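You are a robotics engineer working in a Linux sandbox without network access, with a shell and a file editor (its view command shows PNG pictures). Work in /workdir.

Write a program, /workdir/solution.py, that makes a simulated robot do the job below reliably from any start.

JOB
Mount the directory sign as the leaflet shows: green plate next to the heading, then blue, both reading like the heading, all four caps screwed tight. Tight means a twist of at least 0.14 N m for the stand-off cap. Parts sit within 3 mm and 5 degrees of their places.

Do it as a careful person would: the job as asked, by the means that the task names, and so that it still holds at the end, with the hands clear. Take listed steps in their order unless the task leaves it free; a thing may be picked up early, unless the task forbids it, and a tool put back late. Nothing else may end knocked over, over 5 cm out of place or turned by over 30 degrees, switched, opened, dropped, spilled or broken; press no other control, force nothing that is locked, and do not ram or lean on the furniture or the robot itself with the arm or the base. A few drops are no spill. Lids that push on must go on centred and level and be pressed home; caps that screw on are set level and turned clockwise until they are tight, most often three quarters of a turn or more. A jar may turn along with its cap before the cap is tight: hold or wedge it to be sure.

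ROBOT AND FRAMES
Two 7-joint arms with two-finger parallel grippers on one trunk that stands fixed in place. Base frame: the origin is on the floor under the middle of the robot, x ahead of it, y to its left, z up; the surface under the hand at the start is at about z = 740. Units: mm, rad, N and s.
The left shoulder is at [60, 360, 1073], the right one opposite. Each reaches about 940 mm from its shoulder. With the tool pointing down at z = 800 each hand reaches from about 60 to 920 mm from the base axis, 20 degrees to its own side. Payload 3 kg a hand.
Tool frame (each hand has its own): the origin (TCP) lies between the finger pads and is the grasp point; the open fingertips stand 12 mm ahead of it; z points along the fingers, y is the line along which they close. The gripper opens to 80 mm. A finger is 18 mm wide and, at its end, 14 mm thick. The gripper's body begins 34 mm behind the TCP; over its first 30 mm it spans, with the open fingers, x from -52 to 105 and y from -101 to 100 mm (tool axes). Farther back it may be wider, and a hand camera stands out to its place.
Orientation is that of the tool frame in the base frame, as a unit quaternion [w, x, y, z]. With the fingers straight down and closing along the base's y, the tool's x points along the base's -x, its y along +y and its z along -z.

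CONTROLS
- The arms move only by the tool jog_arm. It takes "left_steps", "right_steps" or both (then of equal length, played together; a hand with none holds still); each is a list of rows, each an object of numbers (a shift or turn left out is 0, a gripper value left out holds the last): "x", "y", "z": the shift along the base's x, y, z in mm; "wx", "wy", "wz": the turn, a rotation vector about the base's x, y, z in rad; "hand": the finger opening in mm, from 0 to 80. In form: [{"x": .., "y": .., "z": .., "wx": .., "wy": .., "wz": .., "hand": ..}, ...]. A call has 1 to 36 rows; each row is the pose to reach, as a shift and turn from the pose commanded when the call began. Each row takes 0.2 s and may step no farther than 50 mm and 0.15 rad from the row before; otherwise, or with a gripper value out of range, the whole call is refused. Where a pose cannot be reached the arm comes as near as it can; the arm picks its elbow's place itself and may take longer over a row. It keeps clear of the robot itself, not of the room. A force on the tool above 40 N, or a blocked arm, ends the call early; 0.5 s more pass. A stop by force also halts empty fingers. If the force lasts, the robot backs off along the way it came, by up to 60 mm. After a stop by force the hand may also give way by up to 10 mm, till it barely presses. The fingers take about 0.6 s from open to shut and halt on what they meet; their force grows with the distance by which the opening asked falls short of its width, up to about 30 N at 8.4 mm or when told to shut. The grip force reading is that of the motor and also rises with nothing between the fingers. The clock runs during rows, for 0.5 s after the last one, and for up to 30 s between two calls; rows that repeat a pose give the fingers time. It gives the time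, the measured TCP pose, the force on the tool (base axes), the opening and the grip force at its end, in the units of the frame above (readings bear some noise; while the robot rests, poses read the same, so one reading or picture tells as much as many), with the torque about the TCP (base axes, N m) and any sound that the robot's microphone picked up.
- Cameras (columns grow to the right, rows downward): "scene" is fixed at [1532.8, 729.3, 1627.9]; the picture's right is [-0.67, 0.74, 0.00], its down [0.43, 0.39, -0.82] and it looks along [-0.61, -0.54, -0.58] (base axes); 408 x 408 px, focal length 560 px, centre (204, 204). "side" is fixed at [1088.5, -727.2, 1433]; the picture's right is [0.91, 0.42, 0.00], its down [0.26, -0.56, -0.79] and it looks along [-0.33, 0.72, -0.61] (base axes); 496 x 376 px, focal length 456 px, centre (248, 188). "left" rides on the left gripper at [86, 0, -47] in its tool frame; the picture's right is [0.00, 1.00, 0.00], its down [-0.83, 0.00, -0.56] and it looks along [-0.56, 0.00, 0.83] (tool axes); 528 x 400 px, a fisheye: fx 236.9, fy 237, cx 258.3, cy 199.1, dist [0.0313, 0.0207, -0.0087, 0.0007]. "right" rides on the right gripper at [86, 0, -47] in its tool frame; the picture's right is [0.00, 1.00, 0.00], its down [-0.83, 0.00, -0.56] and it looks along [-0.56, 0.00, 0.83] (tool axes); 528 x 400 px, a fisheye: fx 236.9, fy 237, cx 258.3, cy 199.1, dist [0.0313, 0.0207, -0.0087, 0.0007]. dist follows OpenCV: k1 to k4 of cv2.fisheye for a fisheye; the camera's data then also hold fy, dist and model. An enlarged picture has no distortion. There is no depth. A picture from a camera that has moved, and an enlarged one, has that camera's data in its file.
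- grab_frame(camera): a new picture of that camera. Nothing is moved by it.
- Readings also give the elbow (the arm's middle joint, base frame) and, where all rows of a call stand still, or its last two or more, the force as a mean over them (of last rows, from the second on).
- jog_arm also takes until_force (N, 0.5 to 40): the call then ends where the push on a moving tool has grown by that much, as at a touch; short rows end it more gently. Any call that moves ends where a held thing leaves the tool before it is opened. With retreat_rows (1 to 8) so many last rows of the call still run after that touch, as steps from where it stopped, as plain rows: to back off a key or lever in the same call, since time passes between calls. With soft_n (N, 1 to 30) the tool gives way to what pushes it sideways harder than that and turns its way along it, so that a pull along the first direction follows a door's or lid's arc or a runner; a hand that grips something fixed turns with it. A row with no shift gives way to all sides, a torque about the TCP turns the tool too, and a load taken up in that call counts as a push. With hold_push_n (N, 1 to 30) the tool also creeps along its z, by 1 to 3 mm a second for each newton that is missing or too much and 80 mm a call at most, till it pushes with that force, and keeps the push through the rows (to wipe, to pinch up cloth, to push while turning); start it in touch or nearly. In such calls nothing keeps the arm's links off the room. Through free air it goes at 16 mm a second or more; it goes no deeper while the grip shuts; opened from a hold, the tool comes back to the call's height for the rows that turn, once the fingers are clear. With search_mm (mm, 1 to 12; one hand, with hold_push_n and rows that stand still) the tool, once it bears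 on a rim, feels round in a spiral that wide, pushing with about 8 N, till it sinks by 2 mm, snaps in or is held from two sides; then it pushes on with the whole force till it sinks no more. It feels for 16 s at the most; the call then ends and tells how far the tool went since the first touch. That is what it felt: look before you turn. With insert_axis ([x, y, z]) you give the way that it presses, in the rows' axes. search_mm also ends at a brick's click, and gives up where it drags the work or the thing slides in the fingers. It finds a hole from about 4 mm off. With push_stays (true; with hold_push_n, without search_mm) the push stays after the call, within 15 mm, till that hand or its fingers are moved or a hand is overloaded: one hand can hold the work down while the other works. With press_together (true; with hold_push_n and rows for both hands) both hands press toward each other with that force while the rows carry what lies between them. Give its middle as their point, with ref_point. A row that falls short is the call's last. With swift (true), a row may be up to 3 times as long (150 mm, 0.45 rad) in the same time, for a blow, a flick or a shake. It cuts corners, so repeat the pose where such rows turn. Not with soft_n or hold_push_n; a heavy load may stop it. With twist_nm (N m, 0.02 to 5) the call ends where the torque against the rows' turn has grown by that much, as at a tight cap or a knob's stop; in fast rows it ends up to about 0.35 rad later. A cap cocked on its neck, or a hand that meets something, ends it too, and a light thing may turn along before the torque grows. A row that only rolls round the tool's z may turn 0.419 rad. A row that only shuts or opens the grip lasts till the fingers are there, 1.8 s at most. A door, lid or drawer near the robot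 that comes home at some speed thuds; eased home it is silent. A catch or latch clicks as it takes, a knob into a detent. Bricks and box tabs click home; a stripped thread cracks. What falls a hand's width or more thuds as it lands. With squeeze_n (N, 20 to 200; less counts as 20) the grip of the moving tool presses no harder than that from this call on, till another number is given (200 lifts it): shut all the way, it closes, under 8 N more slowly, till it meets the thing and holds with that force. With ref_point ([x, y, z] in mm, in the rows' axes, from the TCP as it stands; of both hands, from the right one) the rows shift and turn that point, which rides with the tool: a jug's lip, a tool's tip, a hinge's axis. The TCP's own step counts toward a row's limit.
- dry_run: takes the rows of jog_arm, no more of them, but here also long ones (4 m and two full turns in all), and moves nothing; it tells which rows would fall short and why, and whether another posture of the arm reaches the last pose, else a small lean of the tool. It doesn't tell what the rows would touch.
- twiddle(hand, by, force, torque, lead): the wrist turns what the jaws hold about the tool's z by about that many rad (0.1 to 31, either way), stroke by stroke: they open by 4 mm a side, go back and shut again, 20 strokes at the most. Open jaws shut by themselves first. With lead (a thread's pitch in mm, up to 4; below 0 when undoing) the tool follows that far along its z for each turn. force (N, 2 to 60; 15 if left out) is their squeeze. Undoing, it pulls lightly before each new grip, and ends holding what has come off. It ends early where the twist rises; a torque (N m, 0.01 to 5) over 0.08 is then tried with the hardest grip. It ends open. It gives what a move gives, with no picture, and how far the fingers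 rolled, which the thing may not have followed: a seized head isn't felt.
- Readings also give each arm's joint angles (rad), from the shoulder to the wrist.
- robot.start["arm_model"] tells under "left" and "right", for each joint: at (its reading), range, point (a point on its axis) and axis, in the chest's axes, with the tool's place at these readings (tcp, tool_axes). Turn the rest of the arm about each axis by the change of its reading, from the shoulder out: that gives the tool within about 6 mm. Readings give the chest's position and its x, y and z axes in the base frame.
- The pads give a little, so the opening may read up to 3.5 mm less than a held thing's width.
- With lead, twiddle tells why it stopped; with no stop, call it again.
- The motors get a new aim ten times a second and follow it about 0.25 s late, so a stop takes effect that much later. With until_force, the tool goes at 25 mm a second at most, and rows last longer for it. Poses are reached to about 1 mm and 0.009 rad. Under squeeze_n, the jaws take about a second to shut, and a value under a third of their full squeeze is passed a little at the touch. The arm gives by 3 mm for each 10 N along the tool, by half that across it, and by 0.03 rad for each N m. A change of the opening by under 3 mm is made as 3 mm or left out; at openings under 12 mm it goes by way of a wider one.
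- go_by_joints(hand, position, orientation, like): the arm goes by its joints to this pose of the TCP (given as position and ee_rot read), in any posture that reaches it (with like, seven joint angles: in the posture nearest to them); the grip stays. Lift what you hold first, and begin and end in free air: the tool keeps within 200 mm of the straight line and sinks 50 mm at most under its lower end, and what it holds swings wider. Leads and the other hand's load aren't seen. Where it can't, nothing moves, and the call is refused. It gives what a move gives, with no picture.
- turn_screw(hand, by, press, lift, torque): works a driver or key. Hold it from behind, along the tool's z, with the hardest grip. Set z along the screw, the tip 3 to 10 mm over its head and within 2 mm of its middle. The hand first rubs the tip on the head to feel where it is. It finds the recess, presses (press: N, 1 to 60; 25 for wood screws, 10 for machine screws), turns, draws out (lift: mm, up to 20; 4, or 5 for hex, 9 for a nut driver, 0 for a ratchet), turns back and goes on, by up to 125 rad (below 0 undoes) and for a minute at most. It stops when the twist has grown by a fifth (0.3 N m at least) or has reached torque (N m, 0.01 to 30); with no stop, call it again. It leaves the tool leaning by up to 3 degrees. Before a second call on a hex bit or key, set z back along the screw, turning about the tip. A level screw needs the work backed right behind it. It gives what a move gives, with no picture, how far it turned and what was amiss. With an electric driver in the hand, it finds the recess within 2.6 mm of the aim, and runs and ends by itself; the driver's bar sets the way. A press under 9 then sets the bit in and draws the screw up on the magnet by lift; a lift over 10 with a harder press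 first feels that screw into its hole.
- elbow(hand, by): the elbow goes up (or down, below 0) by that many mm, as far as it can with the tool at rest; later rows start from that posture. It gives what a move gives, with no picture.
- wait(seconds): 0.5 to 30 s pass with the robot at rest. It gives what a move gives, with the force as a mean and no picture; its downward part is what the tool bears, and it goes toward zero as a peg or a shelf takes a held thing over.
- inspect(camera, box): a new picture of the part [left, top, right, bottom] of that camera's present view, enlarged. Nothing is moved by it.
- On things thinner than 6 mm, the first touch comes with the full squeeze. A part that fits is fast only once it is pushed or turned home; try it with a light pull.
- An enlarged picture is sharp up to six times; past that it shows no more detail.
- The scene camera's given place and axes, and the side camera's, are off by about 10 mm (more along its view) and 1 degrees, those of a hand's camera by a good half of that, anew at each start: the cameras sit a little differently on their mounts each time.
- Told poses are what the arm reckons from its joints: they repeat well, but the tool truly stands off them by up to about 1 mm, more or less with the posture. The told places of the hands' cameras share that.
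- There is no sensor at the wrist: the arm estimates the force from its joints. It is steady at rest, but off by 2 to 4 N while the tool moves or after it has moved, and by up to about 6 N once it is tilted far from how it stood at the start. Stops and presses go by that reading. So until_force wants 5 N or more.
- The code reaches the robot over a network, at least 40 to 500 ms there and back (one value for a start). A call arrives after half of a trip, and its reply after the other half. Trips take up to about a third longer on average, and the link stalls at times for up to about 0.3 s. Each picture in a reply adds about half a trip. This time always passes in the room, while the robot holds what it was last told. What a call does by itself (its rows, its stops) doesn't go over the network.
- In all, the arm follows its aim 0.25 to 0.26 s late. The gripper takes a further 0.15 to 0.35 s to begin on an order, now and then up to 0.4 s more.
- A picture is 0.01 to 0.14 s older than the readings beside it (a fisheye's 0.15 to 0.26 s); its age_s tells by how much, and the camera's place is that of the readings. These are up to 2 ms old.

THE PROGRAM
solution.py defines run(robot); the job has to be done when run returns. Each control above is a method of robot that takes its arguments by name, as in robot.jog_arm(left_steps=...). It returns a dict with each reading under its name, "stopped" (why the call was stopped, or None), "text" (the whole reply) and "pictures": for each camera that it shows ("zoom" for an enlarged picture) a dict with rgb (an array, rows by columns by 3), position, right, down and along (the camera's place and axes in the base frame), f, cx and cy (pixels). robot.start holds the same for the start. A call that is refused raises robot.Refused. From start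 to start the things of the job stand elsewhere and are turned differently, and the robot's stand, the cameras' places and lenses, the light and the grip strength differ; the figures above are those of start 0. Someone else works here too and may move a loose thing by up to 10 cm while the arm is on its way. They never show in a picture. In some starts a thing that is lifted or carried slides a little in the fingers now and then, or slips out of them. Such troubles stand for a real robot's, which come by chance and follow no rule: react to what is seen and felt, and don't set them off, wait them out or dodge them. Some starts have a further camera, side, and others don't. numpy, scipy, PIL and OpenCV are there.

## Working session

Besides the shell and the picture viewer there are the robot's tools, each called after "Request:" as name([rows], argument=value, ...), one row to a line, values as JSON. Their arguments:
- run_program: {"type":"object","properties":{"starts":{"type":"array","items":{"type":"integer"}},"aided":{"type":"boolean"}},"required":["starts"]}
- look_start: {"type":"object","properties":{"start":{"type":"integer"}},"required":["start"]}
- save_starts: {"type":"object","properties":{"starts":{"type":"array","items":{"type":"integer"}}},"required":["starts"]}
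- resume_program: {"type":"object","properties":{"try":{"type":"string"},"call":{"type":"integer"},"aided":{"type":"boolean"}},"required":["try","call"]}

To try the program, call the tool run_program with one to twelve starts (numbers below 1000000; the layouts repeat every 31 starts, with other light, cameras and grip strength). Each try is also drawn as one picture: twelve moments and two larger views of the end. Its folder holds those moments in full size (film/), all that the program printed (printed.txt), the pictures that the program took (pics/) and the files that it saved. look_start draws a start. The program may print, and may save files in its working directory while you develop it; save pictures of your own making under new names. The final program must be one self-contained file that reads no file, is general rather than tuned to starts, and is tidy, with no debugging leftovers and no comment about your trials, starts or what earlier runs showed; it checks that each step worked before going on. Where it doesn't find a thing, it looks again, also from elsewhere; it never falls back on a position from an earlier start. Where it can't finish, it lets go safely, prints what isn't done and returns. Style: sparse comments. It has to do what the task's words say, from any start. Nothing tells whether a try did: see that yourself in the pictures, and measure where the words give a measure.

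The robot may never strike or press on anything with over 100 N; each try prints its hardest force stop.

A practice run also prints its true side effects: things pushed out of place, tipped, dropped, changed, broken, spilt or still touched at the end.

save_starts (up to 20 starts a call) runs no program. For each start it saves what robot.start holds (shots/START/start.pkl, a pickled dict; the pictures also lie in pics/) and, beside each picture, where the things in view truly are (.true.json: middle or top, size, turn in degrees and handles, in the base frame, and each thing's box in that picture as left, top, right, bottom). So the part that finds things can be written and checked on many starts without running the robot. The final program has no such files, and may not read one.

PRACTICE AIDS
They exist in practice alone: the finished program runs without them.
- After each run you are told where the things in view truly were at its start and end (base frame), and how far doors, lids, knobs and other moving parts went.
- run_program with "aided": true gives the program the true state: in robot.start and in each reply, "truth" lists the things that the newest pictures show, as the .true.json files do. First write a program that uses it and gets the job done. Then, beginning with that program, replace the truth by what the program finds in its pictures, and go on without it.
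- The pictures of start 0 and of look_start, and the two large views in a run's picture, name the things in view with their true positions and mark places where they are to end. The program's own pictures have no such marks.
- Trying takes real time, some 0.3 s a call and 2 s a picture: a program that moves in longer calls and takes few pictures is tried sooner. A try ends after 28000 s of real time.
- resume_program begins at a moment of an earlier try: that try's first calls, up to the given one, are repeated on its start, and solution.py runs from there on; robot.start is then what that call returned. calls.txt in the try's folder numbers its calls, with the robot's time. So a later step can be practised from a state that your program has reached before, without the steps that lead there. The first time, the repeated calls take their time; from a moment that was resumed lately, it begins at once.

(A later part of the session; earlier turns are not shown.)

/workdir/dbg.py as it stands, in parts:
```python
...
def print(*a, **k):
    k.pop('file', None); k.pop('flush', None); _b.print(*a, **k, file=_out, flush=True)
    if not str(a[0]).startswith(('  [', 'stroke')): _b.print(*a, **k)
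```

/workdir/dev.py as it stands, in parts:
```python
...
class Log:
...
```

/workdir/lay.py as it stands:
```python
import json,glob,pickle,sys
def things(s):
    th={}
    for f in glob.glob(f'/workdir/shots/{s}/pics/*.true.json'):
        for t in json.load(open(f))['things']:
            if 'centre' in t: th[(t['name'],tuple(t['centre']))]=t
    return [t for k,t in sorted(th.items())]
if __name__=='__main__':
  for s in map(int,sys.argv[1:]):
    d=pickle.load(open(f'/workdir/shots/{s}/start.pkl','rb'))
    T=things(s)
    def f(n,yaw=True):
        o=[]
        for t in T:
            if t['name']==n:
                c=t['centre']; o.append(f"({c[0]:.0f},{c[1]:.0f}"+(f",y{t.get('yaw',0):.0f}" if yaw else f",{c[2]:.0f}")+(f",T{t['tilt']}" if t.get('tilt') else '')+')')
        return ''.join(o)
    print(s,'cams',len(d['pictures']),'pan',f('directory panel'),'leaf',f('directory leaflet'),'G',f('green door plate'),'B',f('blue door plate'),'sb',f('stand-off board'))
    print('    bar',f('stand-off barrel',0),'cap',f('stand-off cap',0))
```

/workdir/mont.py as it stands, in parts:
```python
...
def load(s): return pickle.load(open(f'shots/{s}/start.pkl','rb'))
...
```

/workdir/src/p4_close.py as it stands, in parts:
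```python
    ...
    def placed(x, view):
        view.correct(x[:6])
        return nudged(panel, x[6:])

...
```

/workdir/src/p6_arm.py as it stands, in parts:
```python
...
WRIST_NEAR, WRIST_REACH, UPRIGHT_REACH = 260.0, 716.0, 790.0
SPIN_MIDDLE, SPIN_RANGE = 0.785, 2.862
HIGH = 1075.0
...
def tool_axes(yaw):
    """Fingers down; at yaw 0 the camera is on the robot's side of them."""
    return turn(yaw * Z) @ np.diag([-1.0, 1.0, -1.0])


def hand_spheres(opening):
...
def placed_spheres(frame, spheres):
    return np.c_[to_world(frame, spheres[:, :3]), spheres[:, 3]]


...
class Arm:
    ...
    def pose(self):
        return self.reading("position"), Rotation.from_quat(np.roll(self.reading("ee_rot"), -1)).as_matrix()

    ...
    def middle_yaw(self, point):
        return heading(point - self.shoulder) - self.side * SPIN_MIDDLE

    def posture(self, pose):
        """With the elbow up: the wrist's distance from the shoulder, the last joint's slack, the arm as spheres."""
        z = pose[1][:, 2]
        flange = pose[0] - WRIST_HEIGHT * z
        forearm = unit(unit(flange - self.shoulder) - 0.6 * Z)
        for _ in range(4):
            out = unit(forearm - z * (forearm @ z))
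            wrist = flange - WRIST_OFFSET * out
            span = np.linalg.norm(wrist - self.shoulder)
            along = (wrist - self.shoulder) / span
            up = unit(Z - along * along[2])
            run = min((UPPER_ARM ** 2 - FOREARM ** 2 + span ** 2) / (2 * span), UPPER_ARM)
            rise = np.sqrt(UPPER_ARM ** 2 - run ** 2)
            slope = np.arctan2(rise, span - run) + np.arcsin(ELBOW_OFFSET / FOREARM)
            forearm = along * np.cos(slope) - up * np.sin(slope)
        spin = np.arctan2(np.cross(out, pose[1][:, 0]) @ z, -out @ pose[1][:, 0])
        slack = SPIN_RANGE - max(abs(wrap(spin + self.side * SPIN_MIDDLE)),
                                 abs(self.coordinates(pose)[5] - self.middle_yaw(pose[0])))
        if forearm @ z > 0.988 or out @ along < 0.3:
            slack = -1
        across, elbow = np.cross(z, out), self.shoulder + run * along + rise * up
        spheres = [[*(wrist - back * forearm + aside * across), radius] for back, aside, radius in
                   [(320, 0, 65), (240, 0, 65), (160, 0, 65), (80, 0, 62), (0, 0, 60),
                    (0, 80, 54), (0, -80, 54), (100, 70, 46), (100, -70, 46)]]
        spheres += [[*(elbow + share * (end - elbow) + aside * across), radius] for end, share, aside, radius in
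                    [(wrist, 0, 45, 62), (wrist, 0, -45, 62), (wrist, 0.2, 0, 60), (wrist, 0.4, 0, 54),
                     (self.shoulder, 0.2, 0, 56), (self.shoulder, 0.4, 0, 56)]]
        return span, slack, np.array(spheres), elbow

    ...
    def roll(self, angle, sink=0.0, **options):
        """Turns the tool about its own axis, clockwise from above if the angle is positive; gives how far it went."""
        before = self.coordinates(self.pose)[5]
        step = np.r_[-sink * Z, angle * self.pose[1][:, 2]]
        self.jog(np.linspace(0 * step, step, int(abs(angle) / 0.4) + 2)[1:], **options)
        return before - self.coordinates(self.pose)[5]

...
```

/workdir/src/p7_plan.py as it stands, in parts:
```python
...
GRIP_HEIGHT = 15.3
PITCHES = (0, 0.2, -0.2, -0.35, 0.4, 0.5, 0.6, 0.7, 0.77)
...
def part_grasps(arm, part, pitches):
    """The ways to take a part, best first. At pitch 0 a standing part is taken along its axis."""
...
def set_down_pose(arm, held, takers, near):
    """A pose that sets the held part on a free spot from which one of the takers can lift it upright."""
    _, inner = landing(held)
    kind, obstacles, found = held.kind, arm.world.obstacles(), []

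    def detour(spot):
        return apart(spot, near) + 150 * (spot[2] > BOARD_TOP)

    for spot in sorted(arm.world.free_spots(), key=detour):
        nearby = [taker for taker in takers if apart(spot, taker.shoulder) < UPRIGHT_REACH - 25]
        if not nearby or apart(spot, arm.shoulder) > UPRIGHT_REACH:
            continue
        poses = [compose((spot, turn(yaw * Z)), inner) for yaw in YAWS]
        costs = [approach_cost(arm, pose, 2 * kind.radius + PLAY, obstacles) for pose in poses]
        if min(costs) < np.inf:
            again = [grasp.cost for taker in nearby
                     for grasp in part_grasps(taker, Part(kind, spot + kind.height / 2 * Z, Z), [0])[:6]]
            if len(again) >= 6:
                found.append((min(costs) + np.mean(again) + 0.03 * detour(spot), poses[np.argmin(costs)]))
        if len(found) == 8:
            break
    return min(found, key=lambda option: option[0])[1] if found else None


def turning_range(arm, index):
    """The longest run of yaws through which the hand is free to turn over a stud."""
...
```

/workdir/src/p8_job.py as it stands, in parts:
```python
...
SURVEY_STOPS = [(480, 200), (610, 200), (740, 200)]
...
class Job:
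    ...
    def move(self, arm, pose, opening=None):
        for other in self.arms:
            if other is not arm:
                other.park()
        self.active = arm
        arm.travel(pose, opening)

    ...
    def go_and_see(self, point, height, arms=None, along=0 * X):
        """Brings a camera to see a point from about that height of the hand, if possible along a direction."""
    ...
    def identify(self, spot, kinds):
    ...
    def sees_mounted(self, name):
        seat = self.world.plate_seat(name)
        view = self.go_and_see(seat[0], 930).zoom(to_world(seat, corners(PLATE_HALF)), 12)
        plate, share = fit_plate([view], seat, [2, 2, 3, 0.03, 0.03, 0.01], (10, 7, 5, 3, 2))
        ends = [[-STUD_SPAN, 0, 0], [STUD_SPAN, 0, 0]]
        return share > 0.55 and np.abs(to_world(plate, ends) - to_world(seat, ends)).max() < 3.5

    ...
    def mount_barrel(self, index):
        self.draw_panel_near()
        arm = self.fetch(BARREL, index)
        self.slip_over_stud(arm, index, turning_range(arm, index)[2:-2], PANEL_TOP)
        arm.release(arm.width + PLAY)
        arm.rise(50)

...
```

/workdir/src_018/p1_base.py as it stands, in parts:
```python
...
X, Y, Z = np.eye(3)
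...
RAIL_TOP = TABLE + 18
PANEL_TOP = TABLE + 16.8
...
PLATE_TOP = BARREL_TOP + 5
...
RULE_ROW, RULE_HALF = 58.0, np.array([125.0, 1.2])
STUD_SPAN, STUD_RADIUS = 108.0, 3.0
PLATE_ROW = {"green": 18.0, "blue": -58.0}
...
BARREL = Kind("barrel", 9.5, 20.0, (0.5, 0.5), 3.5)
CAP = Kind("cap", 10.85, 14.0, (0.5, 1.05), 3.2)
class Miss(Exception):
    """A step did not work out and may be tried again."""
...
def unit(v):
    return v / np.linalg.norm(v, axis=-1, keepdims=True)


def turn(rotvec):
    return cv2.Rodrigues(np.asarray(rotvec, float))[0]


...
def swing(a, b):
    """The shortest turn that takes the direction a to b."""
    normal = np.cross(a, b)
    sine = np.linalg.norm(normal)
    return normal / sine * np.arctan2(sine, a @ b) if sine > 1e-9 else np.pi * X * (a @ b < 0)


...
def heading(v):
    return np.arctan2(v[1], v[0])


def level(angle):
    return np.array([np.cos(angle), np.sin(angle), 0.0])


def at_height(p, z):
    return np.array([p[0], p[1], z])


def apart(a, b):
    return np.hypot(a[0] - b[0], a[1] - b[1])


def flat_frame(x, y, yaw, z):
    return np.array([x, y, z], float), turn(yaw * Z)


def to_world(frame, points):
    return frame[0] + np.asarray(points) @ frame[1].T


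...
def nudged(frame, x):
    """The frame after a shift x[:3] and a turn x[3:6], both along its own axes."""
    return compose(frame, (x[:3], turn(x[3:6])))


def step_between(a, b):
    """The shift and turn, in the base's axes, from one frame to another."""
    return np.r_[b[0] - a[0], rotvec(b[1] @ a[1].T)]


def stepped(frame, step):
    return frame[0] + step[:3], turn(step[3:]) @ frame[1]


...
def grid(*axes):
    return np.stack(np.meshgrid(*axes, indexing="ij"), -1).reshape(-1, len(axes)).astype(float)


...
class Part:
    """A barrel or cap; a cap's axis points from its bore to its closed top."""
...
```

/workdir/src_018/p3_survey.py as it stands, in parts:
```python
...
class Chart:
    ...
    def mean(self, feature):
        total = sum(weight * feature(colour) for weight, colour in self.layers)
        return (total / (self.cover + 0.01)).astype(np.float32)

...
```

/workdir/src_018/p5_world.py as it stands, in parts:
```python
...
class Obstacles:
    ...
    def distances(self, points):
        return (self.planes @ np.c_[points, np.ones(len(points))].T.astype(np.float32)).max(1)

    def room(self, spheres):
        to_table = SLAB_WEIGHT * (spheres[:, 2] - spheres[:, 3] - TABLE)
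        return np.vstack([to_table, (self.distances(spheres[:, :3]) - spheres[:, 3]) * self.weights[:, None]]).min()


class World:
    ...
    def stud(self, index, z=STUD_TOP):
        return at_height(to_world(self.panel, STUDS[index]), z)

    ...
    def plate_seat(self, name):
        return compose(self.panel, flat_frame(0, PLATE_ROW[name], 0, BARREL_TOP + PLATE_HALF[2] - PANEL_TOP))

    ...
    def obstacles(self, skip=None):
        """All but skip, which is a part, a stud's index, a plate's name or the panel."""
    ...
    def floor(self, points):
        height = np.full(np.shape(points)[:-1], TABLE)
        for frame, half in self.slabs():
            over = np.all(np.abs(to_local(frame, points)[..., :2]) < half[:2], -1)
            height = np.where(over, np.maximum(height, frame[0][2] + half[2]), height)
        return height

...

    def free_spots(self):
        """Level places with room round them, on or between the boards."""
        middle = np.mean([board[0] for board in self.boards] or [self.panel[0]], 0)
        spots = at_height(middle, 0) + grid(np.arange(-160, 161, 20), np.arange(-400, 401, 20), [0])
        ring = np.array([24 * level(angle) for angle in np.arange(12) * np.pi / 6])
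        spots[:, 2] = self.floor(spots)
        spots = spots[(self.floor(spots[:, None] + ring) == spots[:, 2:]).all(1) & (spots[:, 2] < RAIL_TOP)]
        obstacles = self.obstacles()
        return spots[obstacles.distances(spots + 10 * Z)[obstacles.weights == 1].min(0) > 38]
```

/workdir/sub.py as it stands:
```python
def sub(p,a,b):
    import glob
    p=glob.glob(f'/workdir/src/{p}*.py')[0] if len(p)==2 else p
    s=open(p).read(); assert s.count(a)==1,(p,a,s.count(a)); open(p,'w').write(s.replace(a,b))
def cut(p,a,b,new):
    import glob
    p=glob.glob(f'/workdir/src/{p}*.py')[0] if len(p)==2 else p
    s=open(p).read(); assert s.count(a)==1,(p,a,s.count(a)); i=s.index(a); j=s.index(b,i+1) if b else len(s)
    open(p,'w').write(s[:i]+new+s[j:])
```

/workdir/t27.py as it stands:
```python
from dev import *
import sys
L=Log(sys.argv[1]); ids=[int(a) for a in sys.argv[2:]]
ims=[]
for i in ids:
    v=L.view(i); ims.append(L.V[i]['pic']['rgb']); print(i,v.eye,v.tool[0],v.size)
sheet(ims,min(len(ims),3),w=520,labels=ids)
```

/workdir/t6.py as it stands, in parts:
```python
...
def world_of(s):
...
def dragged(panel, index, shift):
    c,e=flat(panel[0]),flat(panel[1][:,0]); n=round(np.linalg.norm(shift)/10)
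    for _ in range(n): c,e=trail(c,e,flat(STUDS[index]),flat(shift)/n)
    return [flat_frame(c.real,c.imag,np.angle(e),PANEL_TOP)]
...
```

```bash
cd /workdir && cat > t36.py <<'E'
from t6 import *
w,A=world_of(13); w.panel=flat_frame(703,-141,np.radians(91.4),PANEL_TOP); w.plates={}; w.mounted=['green','blue']; w.filled[BARREL]={0,1,2,3}
w.parts=[p for p in w.parts if p.kind is CAP]
print([[len(turning_range(a,i)) for a in A] for i in range(4)],[w.stud(i).round() for i in range(4)])
for p in w.parts:
    print(p.centre,[len(part_grasps(a,p,[0])) for a in A],[len(part_grasps(a,p,PITCHES)) for a in A])
S=w.free_spots(); ob=w.obstacles()
for s in S:
    d=[apart(s,a.shoulder) for a in A]
    if max(d)<800: print(s,np.round(d),[len(part_grasps(a,Part(CAP,s+7*Z,Z),[0])) for a in A])
p=w.parts[0]; a=A[0]
for pitch in PITCHES:
    for yaw in a.middle_yaw(p.centre)+a.side*SPIN_MIDDLE+np.array([0,np.pi]):
        ax=tool_axes(yaw); pose=(p.centre+(GRIP_HEIGHT-7+2.2*abs(pitch)**.5)*Z-3.5*np.sin(pitch)*ax[:,0],ax@turn(pitch*Y)); sp,sl,S,el=a.posture(pose)
        if sp<730: r=w.obstacles(p).distances(S[:,:3])[-1]-S[:,3]; print(p.centre,pitch,round(sp),round(sl,2),r.min().round(),r.argmin(),w.obstacles(p).room(placed_spheres(pose,hand_spheres(33))).round(1))
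E
python3 t36.py
```

```text
[[0, 19], [19, 19], [0, 19], [0, 19]] [array([ 688., -249.,  789.]), array([682., -33., 789.]), array([ 764., -248.,  789.]), array([758., -32., 789.])]
[780. 202. 753.] [20, 0] [118, 0]
[800. 116. 753.] [20, 0] [86, 0]
[855. 161. 753.] [0, 0] [34, 0]
[901.  91. 753.] [0, 0] [3, 0]
[ 634.5 -196.5  756.8] [800. 597.] [0, 5]
[ 634.5 -176.5  756.8] [786. 603.] [0, 5]
[634.5  23.5 740. ] [666. 691.] [0, 0]
[634.5  83.5 746. ] [638. 726.] [0, 0]
[634.5 103.5 746. ] [629. 738.] [0, 0]
[634.5 123.5 746. ] [621. 751.] [0, 0]
[634.5 143.5 746. ] [614. 764.] [0, 0]
[634.5 163.5 746. ] [607. 777.] [0, 0]
[634.5 183.5 746. ] [601. 791.] [0, 0]
[654.5  23.5 740. ] [683. 708.] [0, 0]
[654.5  83.5 746. ] [656. 742.] [7, 0]
[654.5 103.5 746. ] [647. 754.] [11, 0]
[654.5 123.5 746. ] [640. 766.] [13, 0]
[654.5 143.5 746. ] [633. 779.] [16, 0]
[654.5 163.5 746. ] [626. 792.] [19, 0]
[674.5  23.5 740. ] [701. 724.] [0, 0]
[674.5  83.5 746. ] [674. 758.] [15, 13]
[674.5 103.5 746. ] [666. 770.] [19, 0]
[674.5 123.5 746. ] [658. 782.] [20, 0]
[674.5 143.5 746. ] [651. 794.] [20, 0]
[694.5  23.5 740. ] [718. 741.] [0, 0]
[694.5  83.5 746. ] [692. 774.] [15, 0]
[694.5 103.5 746. ] [684. 786.] [20, 0]
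[694.5 123.5 746. ] [677. 798.] [20, 0]
[714.5  23.5 740. ] [736. 759.] [1, 0]
[714.5  83.5 746. ] [710. 791.] [17, 0]
[780. 202. 753.] 0 658 2.08 109.0 7 11.5
[780. 202. 753.] 0 658 0.51 109.0 7 11.5
[780. 202. 753.] 0.2 699 2.08 114.0 12 10.5
[780. 202. 753.] 0.2 622 0.51 80.0 5 10.5
[780. 202. 753.] -0.2 622 2.08 80.0 5 10.5
[780. 202. 753.] -0.2 699 0.51 114.0 12 10.5
[780. 202. 753.] -0.35 600 2.08 60.0 5 9.0
[780. 202. 753.] 0.4 594 0.51 54.0 5 8.8
[780. 202. 753.] 0.5 584 -1 41.0 5 8.6
[780. 202. 753.] 0.6 697 -1 115.0 12 9.0
[780. 202. 753.] 0.7 676 -1 114.0 12 9.9
[780. 202. 753.] 0.77 661 -1 111.0 8 10.9
```

View /workdir/runs/019_start13/film.png

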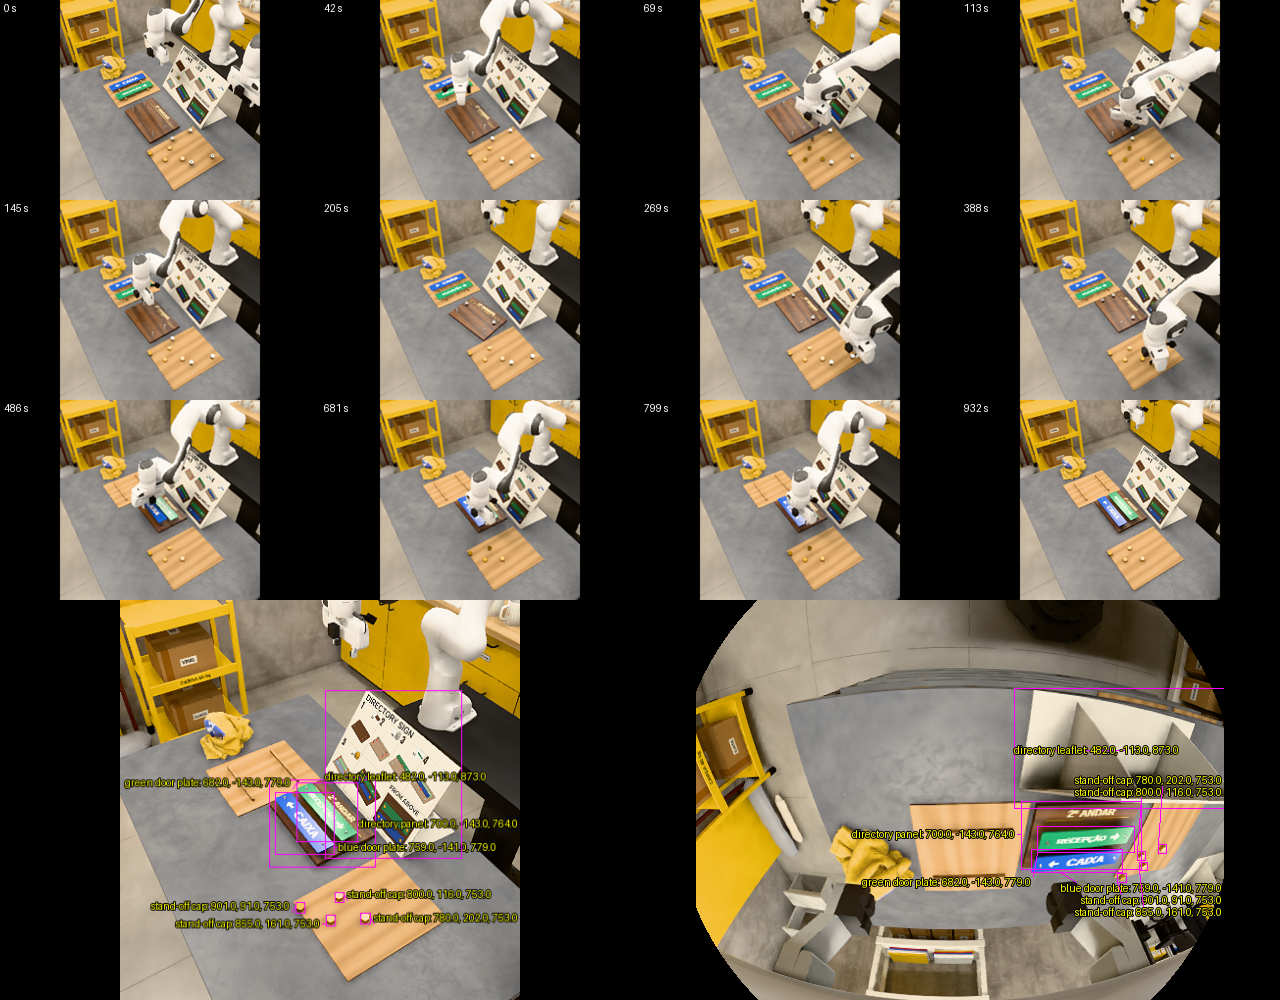

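```bash
cd /workdir && cat > t37.py <<'E'
from dev import *
import sys
for run in sys.argv[1:]:
    L=Log(run)
    for n,(c,k,r) in enumerate(L.R,1):
        s=r.get('stopped') or ''
        if s and 'until_force' not in k and 'twist_nm' not in k or ('40' in s and 'N' in s and 'force' in s):
            h='left' if 'left_steps' in k else 'right'
            print(run,n,c,{a:b for a,b in k.items() if 'steps' not in a},len(k.get(h+'_steps',[])),k[h+'_steps'][-1],r[h+'_position'],r[h+'_ft_force'],s[:230])
E
python3 t37.py 019_start10 | cut -c1-520; grep -n "sees_mounted" -B3 runs/019_start5/trace.txt | head -5 | cut -c1-150; python3 t27.py 019_start5 52 59
```

```text
019_start10 71 jog_arm {'until_force': 7} 8 {'x': -0.09104998373550188, 'y': -0.04630589696073528, 'z': -39.02685000555198, 'wx': 0.00018787127136717858, 'wy': -0.0002383460736978369, 'wz': 4.3637526237950394e-05} [654.8, -27.1, 771.9] [-1.0, 0.1, 0.9] stopped in row 8 (left hand): the force on the tool passed its limit at 40 N (the readings are from after the stop); the commanded pose is now the measured one
019_start10 165 jog_arm {} 3 {'x': 0.0, 'y': 0.0, 'z': 45.0, 'wx': 0.0, 'wy': 0.0, 'wz': 0.0} [603.9, -328.1, 804.2] [-1.2, 1.3, 0.7] stopped in row 3 (right hand): the held thing left the tool; the commanded pose is now the measured one
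019_start10 214 jog_arm {} 26 {'x': 68.39839116899896, 'y': 187.7868827701596, 'z': 5.419038540325232, 'wx': 0.0012307011222206035, 'wy': -0.005976993482662722, 'wz': 2.594571584792134} [641.4, -387.2, 815.6] [-1.9, 0.7, 1.6] stopped in row 6 (right hand): the held thing left the tool; the commanded pose is now the measured one
64-  [147 t265] grip right [ 632.5 -276.6  765.6] yaw 0.04 F [0.8 1.3 2.9] op 53.4 g 25.1
65-  [152 t276] #39 measure_plate [51] [647.35 -23.78 811.24] yaw 11.96 tilt 0.2 err [ 0.35  0.22 -0.76] tilt 0 yaw 12.0 (0.0s)
66-  [154 t279] lower short 1.3 right [665.2 -20.2 784.5] yaw 3.34 F [-0.8  0.7  1.9] op 53.4 g 25.3
67:  [157 t282] sees_mounted False
--
52 [748.37 -13.64 879.75] [664.6 -20.3 833.6] [528 528]
59 [561.65 -24.59 976.58] [643.8 -25.5 929.9] [528 528]
```

View /workdir/v/a.png

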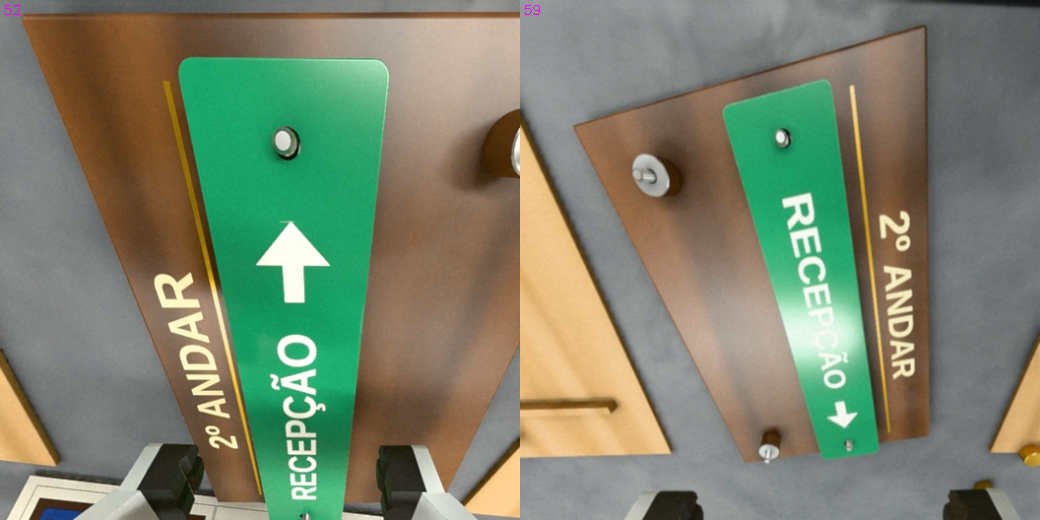

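```bash
cd /workdir && cat > e4.py <<'E'
from sub import *
sub('p8','view = self.go_and_see(seat[0], 930).zoom','view = self.go_and_see(seat[0], 930, along=Z).zoom')
sub('p8','[2:-2], PANEL_TOP)','[2:-2], PANEL_TOP + 2)')
cut('p5','    def free_spots(self):','        obstacles = self.obstacles()\n','''    def free_spots(self):
        """Level places with room round them, on or between the boards."""
        middle = np.mean([board[0] for board in self.boards] or [self.panel[0]], 0)
        spots = np.vstack([at_height(middle, 0) + grid(np.arange(-165, 166, 15), np.arange(-405, 406, 15), [0])]
                          + [to_world(self.plate_seat(name), grid(range(-60, 61, 15), [0], [0])) for name in self.mounted])
        ring = np.array([20 * level(angle) for angle in np.arange(12) * np.pi / 6])
        spots[:, 2] = self.floor(spots)
        even = (self.floor(spots[:, None] + ring) == spots[:, 2:]).all(1)
        spots = spots[even & ((spots[:, 2] < RAIL_TOP) | np.isclose(spots[:, 2], PLATE_TOP))]
''')
sub('p7','apart(spot, taker.shoulder) < UPRIGHT_REACH - 25','apart(spot, taker.shoulder) < UPRIGHT_REACH - 15')
E
python3 e4.py; cat > sim.py <<'E'
"""Kinematic dry run of the job with ideal sight: finds dead ends of the planning."""
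import t6,dev,sys,os,time,copy
from t6 import *
G=dev.__dict__
SLIP=float(os.environ.get('SLIP',0)); MOVE=os.environ.get('MOVE'); VERB=os.environ.get('V')
class V: blockers=[]; eye=0*Z
def simulate(s,seed):
    rs=np.random.RandomState(s+1000*seed); w,A=world_of(s); link=A[0].link; link.state=dict(link.state); ev=[]
    w.parts=[Part(p.kind,p.centre+rs.randn(3)*[1.5,1.5,0],p.axis) for p in w.parts]; w.leaflet=nudged(w.leaflet,rs.randn(6)*[1.5,1.5,0,0,0,.004]); w.panel=nudged(w.panel,rs.randn(6)*[1.5,1.5,0,0,0,.004])
    true=list(w.parts); plates=dict(w.plates); on={BARREL:set(),CAP:set()}; S=dict(drag=None,index=None,laid=set()); p00=w.panel
    J=Job.__new__(Job); J.world,J.arms,J.active,J.surveys,J.overview,J.places,J.way_back=w,A,A[0],0,[],[],None
    def setpose(a,pose):
        link.state[a.name+'_position']=pose[0].copy(); link.state[a.name+'_ee_rot']=np.roll(Rotation.from_matrix(pose[1]).as_quat(),1); link.state[a.name+'_elbow']=a.posture(pose)[3]; a.aim=pose
    def settle(p,scatter=0):
        for _ in range(200):
            c=p.centre+rs.randn(3)*[scatter,scatter,0]; ring=np.array([13*level(t) for t in np.arange(8)*np.pi/4]); f=w.floor(c+ring); ob=w.obstacles()
            if not scatter or (np.ptp(f)==0 and ob.distances(at_height(c,f[0]+10)[None])[ob.weights==1].min()>12): break
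            scatter+=1
        ax=p.axis*(np.sign(p.axis[2]) if p.kind is BARREL and abs(p.axis[2])>.1 else 1); t=np.arccos(np.clip(ax[2],-1,1))
        if scatter and rs.rand()<.3: ax=level(rs.rand()*6.28)
        else: ax=Z.copy() if t<np.arctan2(p.kind.radius,p.kind.height/2) else -Z if t>2.5 else unit(at_height(ax,0))
        q=Part(p.kind,c,ax); q.centre=at_height(c,w.floor(c)+q.half_height); true.append(q); return q
    def jog(a,steps,opening=None,**k):
        start=a.aim
        for st in steps[::max(len(steps)//4,1)]:
            if isinstance(a.load,Part) and rs.rand()<SLIP and 'until_force' not in k and opening is None:
                setpose(a,stepped(start,st)); q=settle(a.load.placed(a.pose),6); ev.append(f'drop{q.centre.round()}t{np.degrees(q.tilt):.0f}'); a.load=None; w.lost_at=a.pose[0]; raise Miss('slip')
        goal=stepped(start,steps[-1]); sp=a.posture(goal)[0]
        if sp>721: ev.append(f'SPAN{sp:.0f}')
        setpose(a,goal)
        if opening is not None: link.state[a.name+'_opening']=opening
        return False
    Arm.jog=jog; Arm.zoom=lambda *a:V(); Arm.frame=lambda *a:V()
    def grip(a,width): a.width=width-1; link.state[a.name+'_opening']=a.width
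    Arm.grip=grip; Arm.slips_round=lambda a:True
    def find_part(view,spot,kinds,floor):
        c=[p for p in true if apart(p.centre,spot)<14 and p.kind in kinds]; return Part(c[0].kind,c[0].centre,c[0].axis) if c else None
    G['find_part']=find_part; G['find_held']=lambda v,e:e; G['find_stud']=lambda v,tip,f:tip; G['measure_plate']=lambda v,p,*a:p
    def drag(arms,places):
        g,i,sh=PD(arms,places); S['drag']=i,sh; ev.append(f'<{g.arm.name[0]}{i} {sh[0]:.0f},{sh[1]:.0f}>'); return g,i,sh
    G['plan_drag']=drag
    def survey(j):
        aside=35*level(2.4*j.surveys)*(j.surveys>0); j.surveys+=1
        if S['drag']: i,sh=S['drag']; w.panel=nudged(dragged(w.panel,i,sh)[-1],rs.randn(6)*[1,1,0,0,0,.00015*np.linalg.norm(sh)]); S['drag']=None
        for a in sorted(A,key=lambda a:a is not j.active):
            for x,y in SURVEY_STOPS: j.move(a,(np.array([x,a.side*y,HIGH])+aside,tool_axes(0)),80)
    def find_parts(j):
        w.parts=[p for p in w.parts if any(apart(p.centre,q.centre)<3 for q in true)]
        for q in list(true):
            if all(apart(p.centre,q.centre)>14 for p in w.parts):
                with suppress(Unreachable): j.identify(q.centre,(BARREL,CAP))
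    def find_plates(j): w.plates={n:f for n,f in plates.items() if n not in w.mounted}
    Job.survey,Job.find_parts,Job.find_plates=survey,find_parts,find_plates
    def measure_panel(j,arm):
        for side in(-1,1): j.go_and_see(to_world(w.panel,[[side*STUD_SPAN,row,15] for row in(RULE_ROW,PLATE_ROW['blue'])]).mean(0),890,[arm])
    Job.measure_panel=measure_panel
    def sees(j,kind,i):
        j.go_and_see(w.stud(i,(PANEL_TOP if kind is BARREL else PLATE_TOP+1.5)+kind.height/2),830)
        if i in on[kind]: w.filled[kind].add(i)
        return i in on[kind]
    Job.sees_on_stud=sees
    def sees_mounted(j,n): j.go_and_see(w.plate_seat(n)[0],930,along=Z); return n in S['laid']
    Job.sees_mounted=sees_mounted
    def close_on(j,g):
        CO(j,g); true[:]=[p for p in true if np.linalg.norm(p.centre-g.pose[0])>14 or g.width<10 or g.width>40]
    Job.close_on=close_on
    def release(a,opening):
        if isinstance(a.load,Part):
            p=a.load.placed(a.pose); i=[i for i in range(4) if apart(p.centre,w.stud(i))<3]
            if i: on[p.kind].add(i[0]); ev.append(f'{p.kind.name[0]}{i[0]}{a.name[0]}')
            else: q=settle(p); ev.append(f'set{a.name[0]}{q.centre.round().astype(int)}'+(f't{np.degrees(q.tilt):.0f}' if q.tilt>.1 else ''))
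        elif a.load is not None: S['laid'].add(a.load[0]); ev.append(a.load[0]+a.name[0])
        a.load=None; link.state[a.name+'_opening']=opening
    Arm.release=release
    def tighten(j,i): on[CAP].add(i); TI(j,i)
    Job.tighten=tighten
    if MOVE:
        q=true.pop(rs.randint(8)); w.parts.remove(q); q=settle(q,50); ev.append(f'moved{q.centre.round()}')
    w.parts=[]; bad=[]; G['print']=lambda *a:(ev.append('!'+a[0][11:][-42:]) if 'slip' not in a[0] else 0)
    t0=time.time()
    try: J.run(); ok='ok'
    except Stuck as e: ok='STUCK'
    ev=[e for e,_ in groupby(ev)]
    odd=ok!='ok' or any(e[0] in '!S' for e in ev)
    print(s,seed,ok,f'{time.time()-t0:.0f}s','turn %.0f'%np.degrees(step_between(p00,w.panel)[5]),'sets',sum(e[:3]=='set' for e in ev),'drags',sum(e[0]=='<' for e in ev),' '.join(ev) if odd or VERB else '',flush=True)
    del G['print']; return w,A,true
PD,CO,TI=plan_drag,Job.close_on,Job.tighten
if __name__=='__main__':
    for seed in map(int,os.environ.get('SEEDS','0').split()):
        for s in map(int,sys.argv[1:]): simulate(s,seed)
E
V=1 python3 sim.py 13 20 0 2>&1 | cut -c1-900
```

```text
13 0 ok 15s turn 3 sets 5 drags 2 setl[694   4 767] b0r b1l <l1 -58,-16> setl[680 -86 767] b2r <r0 -43,25> b3l greenr bluer setl[686 -53 789] setl[800 184 753] setl[689 -83 789]
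20 0 ok 10s turn 0 sets 4 drags 0 b0l b1l setl[614  75 767] b2r setl[554 330 756] b3l greenr bluer setl[674  75 789] setl[824 240 747]
0 0 ok 8s turn 0 sets 5 drags 0 b0l b1l setl[580 194 756] b2r setl[624 194 756] b3l greenr bluer setl[580 194 753] setl[774 268 753] setl[774 208 753]
```

```bash
cd /workdir && export OMP_NUM_THREADS=1 OPENBLAS_NUM_THREADS=1; (SEEDS=0 timeout 570 python3 sim.py $(seq 0 30) > o1.txt 2>&1 & SEEDS=1 timeout 570 python3 sim.py $(seq 0 30) > o2.txt 2>&1; wait); paste -d'\n' o1.txt o2.txt | awk '{ if (NF>10 || $3!="ok") print; else printf "%s:%s/%s/%s ", $1,$6,$8,$10 }' | cut -c1-700
```

```text
0:0/5/0 0:0/5/0 sol:1013: RuntimeWarning: invalid value encountered in sqrt
sol:1013: RuntimeWarning: invalid value encountered in sqrt
1:0/1/0 1:0/1/0 2:0/4/0 2:0/4/0 3:0/1/0 3:0/1/0 4:0/3/0 4:0/4/0 5:2/3/1 5:1/3/1 6:23/1/2 6:21/1/2 7:0/3/0 7:0/3/0 8:0/0/0 8:0/0/0 9:-62/3/6 9:-64/3/6 10:13/4/1 10:15/5/1 11:0/1/0 11:0/1/0 12:11/5/1 12:10/5/1 13:3/5/2 13:12/5/1 14:0/2/0 14:0/2/0 15:0/3/0 15:0/5/0 16:0/1/0 16:0/0/0 17:0/4/0 17:-5/3/1 18:0/1/0 18:0/1/0 19:0/1/0 19:0/2/0 20:0/4/0 20 1 STUCK 10s turn 0 sets 3 drags 0 b0l b1l setl[614  75 767] b2r setl[644 240 756] b3l greenr bluer setl[674  75 789] !ng on a cap: no cap is found within reach.
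21:0/2/0 21:0/2/0 22 0 STUCK 12s turn -2 sets 4 drags 2 b2l setl[680  22 750] b3r b0l <r3 -60,-0> setl[680  52 767] b1r <l2 -48,13> greenr bluer setl[815 382 753] setl[785 292 753] !ng on a cap: no cap is found within reach.
22 1 STUCK 13s turn -1 sets 4 drags 3 b2l setl[680  38 750] b3r b0l <r3 -87,23> setl[665  82 767] b1r <l0 -77,-21> greenr <r3 35,35> bluer setl[815 382 753] setl[755 292 753] !ng on a cap: no cap is found within reach.
23:5/4/1 23:-1/4/2 24:-24/6/4 24:-79/5/5 25:42/3/4 25:49/3/5 26:18/5/1 26:18/5/1 27:16/6/2 27:14/6/1 28:4/4/1 28:0/4/0 29:0/2/0 29:0/2/0 30:0/2/0 30:0/2/0 
```

```bash
cd /workdir && sed -i 's|run = min((UPPER_ARM \*\* 2 - FOREARM \*\* 2 + span \*\* 2) / (2 \* span), UPPER_ARM)|run = np.clip((UPPER_ARM ** 2 - FOREARM ** 2 + span ** 2) / (2 * span), -UPPER_ARM, UPPER_ARM)|' src/p6_arm.py && cat > t38.py <<'E'
from t6 import *
for s in map(int,sys.argv[1:]):
    w,A=world_of(s); a=A[0]; p=max(w.parts,key=lambda p:apart(p.centre,a.shoulder)); w.parts=[p]; print(s,p.centre,p.axis,apart(p.centre,a.shoulder).round(),len(part_grasps(a,p,PITCHES)))
    up=p.axis; lift=GRIP_HEIGHT-7; ob=w.obstacles(p); rad=heading(p.centre-a.shoulder)
    for pitch in (.4,.5,.6,.7,.77,.85):
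        row=[]
        for d in np.radians([-30,-15,0,15,30]):
            ax=turn(swing(Z,up))@tool_axes(rad+np.pi+d); pose=(p.centre+(lift+2.2*pitch**.5)*up-3.5*np.sin(pitch)*ax[:,0],ax@turn(pitch*Y)); sp,sl,S,el=a.posture(pose)
            row.append(f'{sp:.0f}/{sl:.2f}/{ob.room(placed_spheres(pose,hand_spheres(33))):.0f}/{ob.room(S):.0f}')
        print('  ',pitch,row)
E
python3 t38.py 20 22 13 2 27; ./tr 019_start22 "find_part.*cap \[90" 1 8 150 | tail -24
```

```text
20 [913. 236. 747.] [0. 0. 1.] 862.0 0
   0.4 ['726/-0.21/9/-20', '719/0.13/9/-26', '717/0.51/9/-26', '719/0.77/9/-41', '726/1.03/9/-45']
   0.5 ['716/-0.23/9/-3', '709/0.03/9/3', '706/0.51/9/-4', '709/0.77/9/-17', '716/1.03/9/-39']
   0.6 ['710/-0.05/9/19', '702/-0.12/9/15', '698/0.51/9/3', '702/0.77/9/-9', '710/1.03/9/-27']
   0.7 ['705/-0.02/10/33', '698/-0.26/10/23', '693/-1.00/10/3', '698/0.77/10/-7', '705/1.03/10/-21']
   0.77 ['703/-0.02/11/36', '693/-0.23/11/24', '786/-1.00/11/-26', '693/0.77/11/-9', '703/1.03/11/-17']
   0.85 ['702/-0.02/9/29', '691/-0.07/9/18', '770/-1.00/9/-27', '691/0.77/9/-17', '702/1.03/9/-12']
22 [907. 367. 751.] [0.37 0.   0.93] 847.0 0
   0.4 ['777/-0.09/10/-8', '768/0.21/16/-9', '766/0.50/9/-8', '768/0.75/16/-13', '777/0.99/9/-17']
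   0.5 ['760/-0.12/8/-7', '750/0.19/14/-10', '747/0.50/11/-12', '750/0.74/15/-19', '760/0.98/7/-24']
   0.6 ['745/-0.16/7/-6', '734/0.16/13/-11', '730/0.50/13/-14', '734/0.74/13/-24', '745/0.97/6/-30']
   0.7 ['731/-0.21/6/-6', '719/0.13/12/-11', '715/0.50/15/-11', '719/0.73/12/-25', '731/0.96/5/-36']
   0.77 ['723/-0.25/6/-6', '710/0.05/12/-2', '706/0.50/18/-4', '710/0.73/12/-14', '723/0.96/5/-39']
   0.85 ['715/-0.19/6/7', '702/-0.04/12/2', '697/0.50/20/2', '702/0.72/12/-4', '715/0.95/5/-28']
13 [901.  91. 753.] [0. 0. 1.] 883.0 0
   0.4 ['745/-0.20/9/71', '738/0.14/9/64', '736/0.51/-1/58', '738/0.77/9/51', '745/1.03/9/42']
   0.5 ['735/-0.28/9/74', '728/0.09/9/63', '725/0.51/-1/56', '728/0.77/8/51', '735/1.03/9/43']
   0.6 ['727/-0.18/9/70', '719/0.02/9/57', '717/0.51/0/57', '719/0.77/4/47', '727/1.03/9/42']
   0.7 ['721/-0.05/10/63', '714/-0.13/10/57', '711/0.51/1/53', '714/0.77/-2/36', '721/1.03/10/29']
   0.77 ['718/-0.02/11/67', '711/-0.13/11/57', '709/-1.00/1/45', '711/0.77/-6/28', '718/1.03/6/25']
   0.85 ['715/-0.02/9/68', '709/-0.11/9/55', '708/-1.00/2/34', '709/0.77/-11/19', '715/1.03/3/22']
2 [917. 169. 747.] [0. 0. 1.] 878.0 4
   0.4 ['741/-0.21/9/12', '735/0.14/9/6', '733/0.51/9/2', '735/0.77/9/-1', '741/1.03/9/-5']
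   0.5 ['731/-0.27/9/14', '724/0.09/9/7', '722/0.51/9/2', '724/0.77/9/-0', '731/1.03/9/-3']
   0.6 ['724/-0.17/9/16', '716/-0.02/9/5', '714/0.51/9/1', '716/0.77/9/3', '724/1.03/9/0']
   0.7 ['718/-0.06/10/20', '711/-0.16/10/14', '708/0.51/10/1', '711/0.77/10/10', '718/1.03/10/3']
   0.77 ['715/-0.02/11/29', '708/-0.10/11/17', '706/-1.00/11/1', '708/0.77/11/5', '715/1.03/11/10']
   0.85 ['712/-0.02/9/37', '706/-0.10/9/16', '786/-1.00/9/1', '706/0.77/9/-27', '712/1.03/9/10']
27 [889. 139. 747.] [0. 0. 1.] 858.0 14
   0.4 ['722/-0.21/9/36', '715/0.12/9/28', '713/0.51/9/25', '715/0.77/9/23', '722/1.03/9/20']
   0.5 ['712/-0.20/9/43', '705/0.01/9/45', '702/0.51/9/37', '705/0.77/9/27', '712/1.03/9/24']
   0.6 ['706/-0.03/9/60', '698/-0.14/9/55', '694/0.51/9/42', '698/0.77/9/36', '706/1.03/9/32']
   0.7 ['702/-0.02/10/72', '695/-0.22/10/61', '689/-1.00/10/42', '695/0.77/10/46', '702/1.03/10/42']
   0.77 ['701/-0.02/11/80', '690/-0.27/11/62', '782/-1.00/11/25', '690/0.77/11/42', '701/1.03/11/49']
   0.85 ['699/-0.02/9/87', '687/-0.07/9/29', '766/-1.00/0/25', '687/0.77/0/26', '699/1.03/0/57']
 [40 t95] #14 find_part [21] cap [856.76 385.61 753. ] tilt 0.0 m 0.83 err [1.76 0.61 0. ] tilt 0 yaw 90.0
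 [41 t95] #15 find_part [22] cap [909.24 367.78 750.58] tilt 22.1 m 0.85 err [2.24 0.78 -0.42] tilt 22 yaw 154.0
 [42 t95] #16 find_part [23] barrel [664.6 424.55 756. ] tilt 0.0 m 0.81 err [1.6 -0.45 0. ] tilt 0 yaw 71.0
 [43 t95] #17 find_part [24] barrel [677.33 461.48 756. ] tilt 0.0 m 0.80 err [1.33 -0.52 0. ] tilt 0 yaw 113.0
 [46 t110] #18 find_part [25] None
 [48 t114] #19 find_part [26] None
 [50 t117] #20 find_part [27] None
 [52 t121] #21 find_part [28] barrel [688.64 264.69 756. ] tilt 0.0 m 0.89 err [1.64 0.69 0. ] tilt 0 yaw -159.0
 [54 t124] #22 find_part [29] barrel [688.61 264.48 756. ] tilt 0.0 m 0.88 err [1.61 0.48 0. ] tilt 0 yaw -159.0
 [56 t128] lower short 0.6 left [689. 264.2 761.6] yaw -2.09 F [-0.1 -0.2 0.3] op 29.8 g 0.1
--
 [451 t898] sees_on_stud cap 3 True panel [737.87 86.54 756.8 ]
 [454 t907] #72 find_part [97] cap [908.78 367.18 750.56] tilt 22.4 m 0.95 err [1.78 0.18 -0.44] tilt 22 yaw 154.0
 [456 t911] lower short 0.6 left [910.2 367. 761.4] yaw -3.14 F [0. -0.2 -1.4] op 33.0 g 0.0
 [457 t912] grip left [910.3 367.1 761.4] yaw -3.14 F [0. -0.3 -1.4] op 21.1 g 25.1
 [460 t917] #73 find_held [98] cap [818.01 364.25 797.4 ] tilt 25.1 m 0.77 err [3.01 2.25 8.4 ] tilt 0 yaw -159.0
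 [462 t920] #74 find_held [99] cap [813.69 358.04 785.37] tilt 30.4 m 0.76 err [0.69 -1.96 -0.63] tilt 6 yaw -159.0
 [464 t924] #75 find_held [100] cap [817.28 364.36 796.55] tilt 2.8 m 0.74 err [2.28 0.36 2.55] tilt 9 yaw -159.0
 [465 t927] lower short 0.6 left [813.5 361.9 765.9] yaw -2.36 F [0.7 -1.1 0. ] op 21.1 g 25.2
 [468 t930] #76 find_part [101] cap [817.28 364.39 753. ] tilt 0.0 m 0.83 err [1.28 0.39 0. ] tilt 0 yaw -159.0
 [470 t934] #77 find_part [102] cap [817.36 364.79 753. ] tilt 0.0 m 0.88 err [1.36 0.79 0. ] tilt 0 yaw -159.0
```

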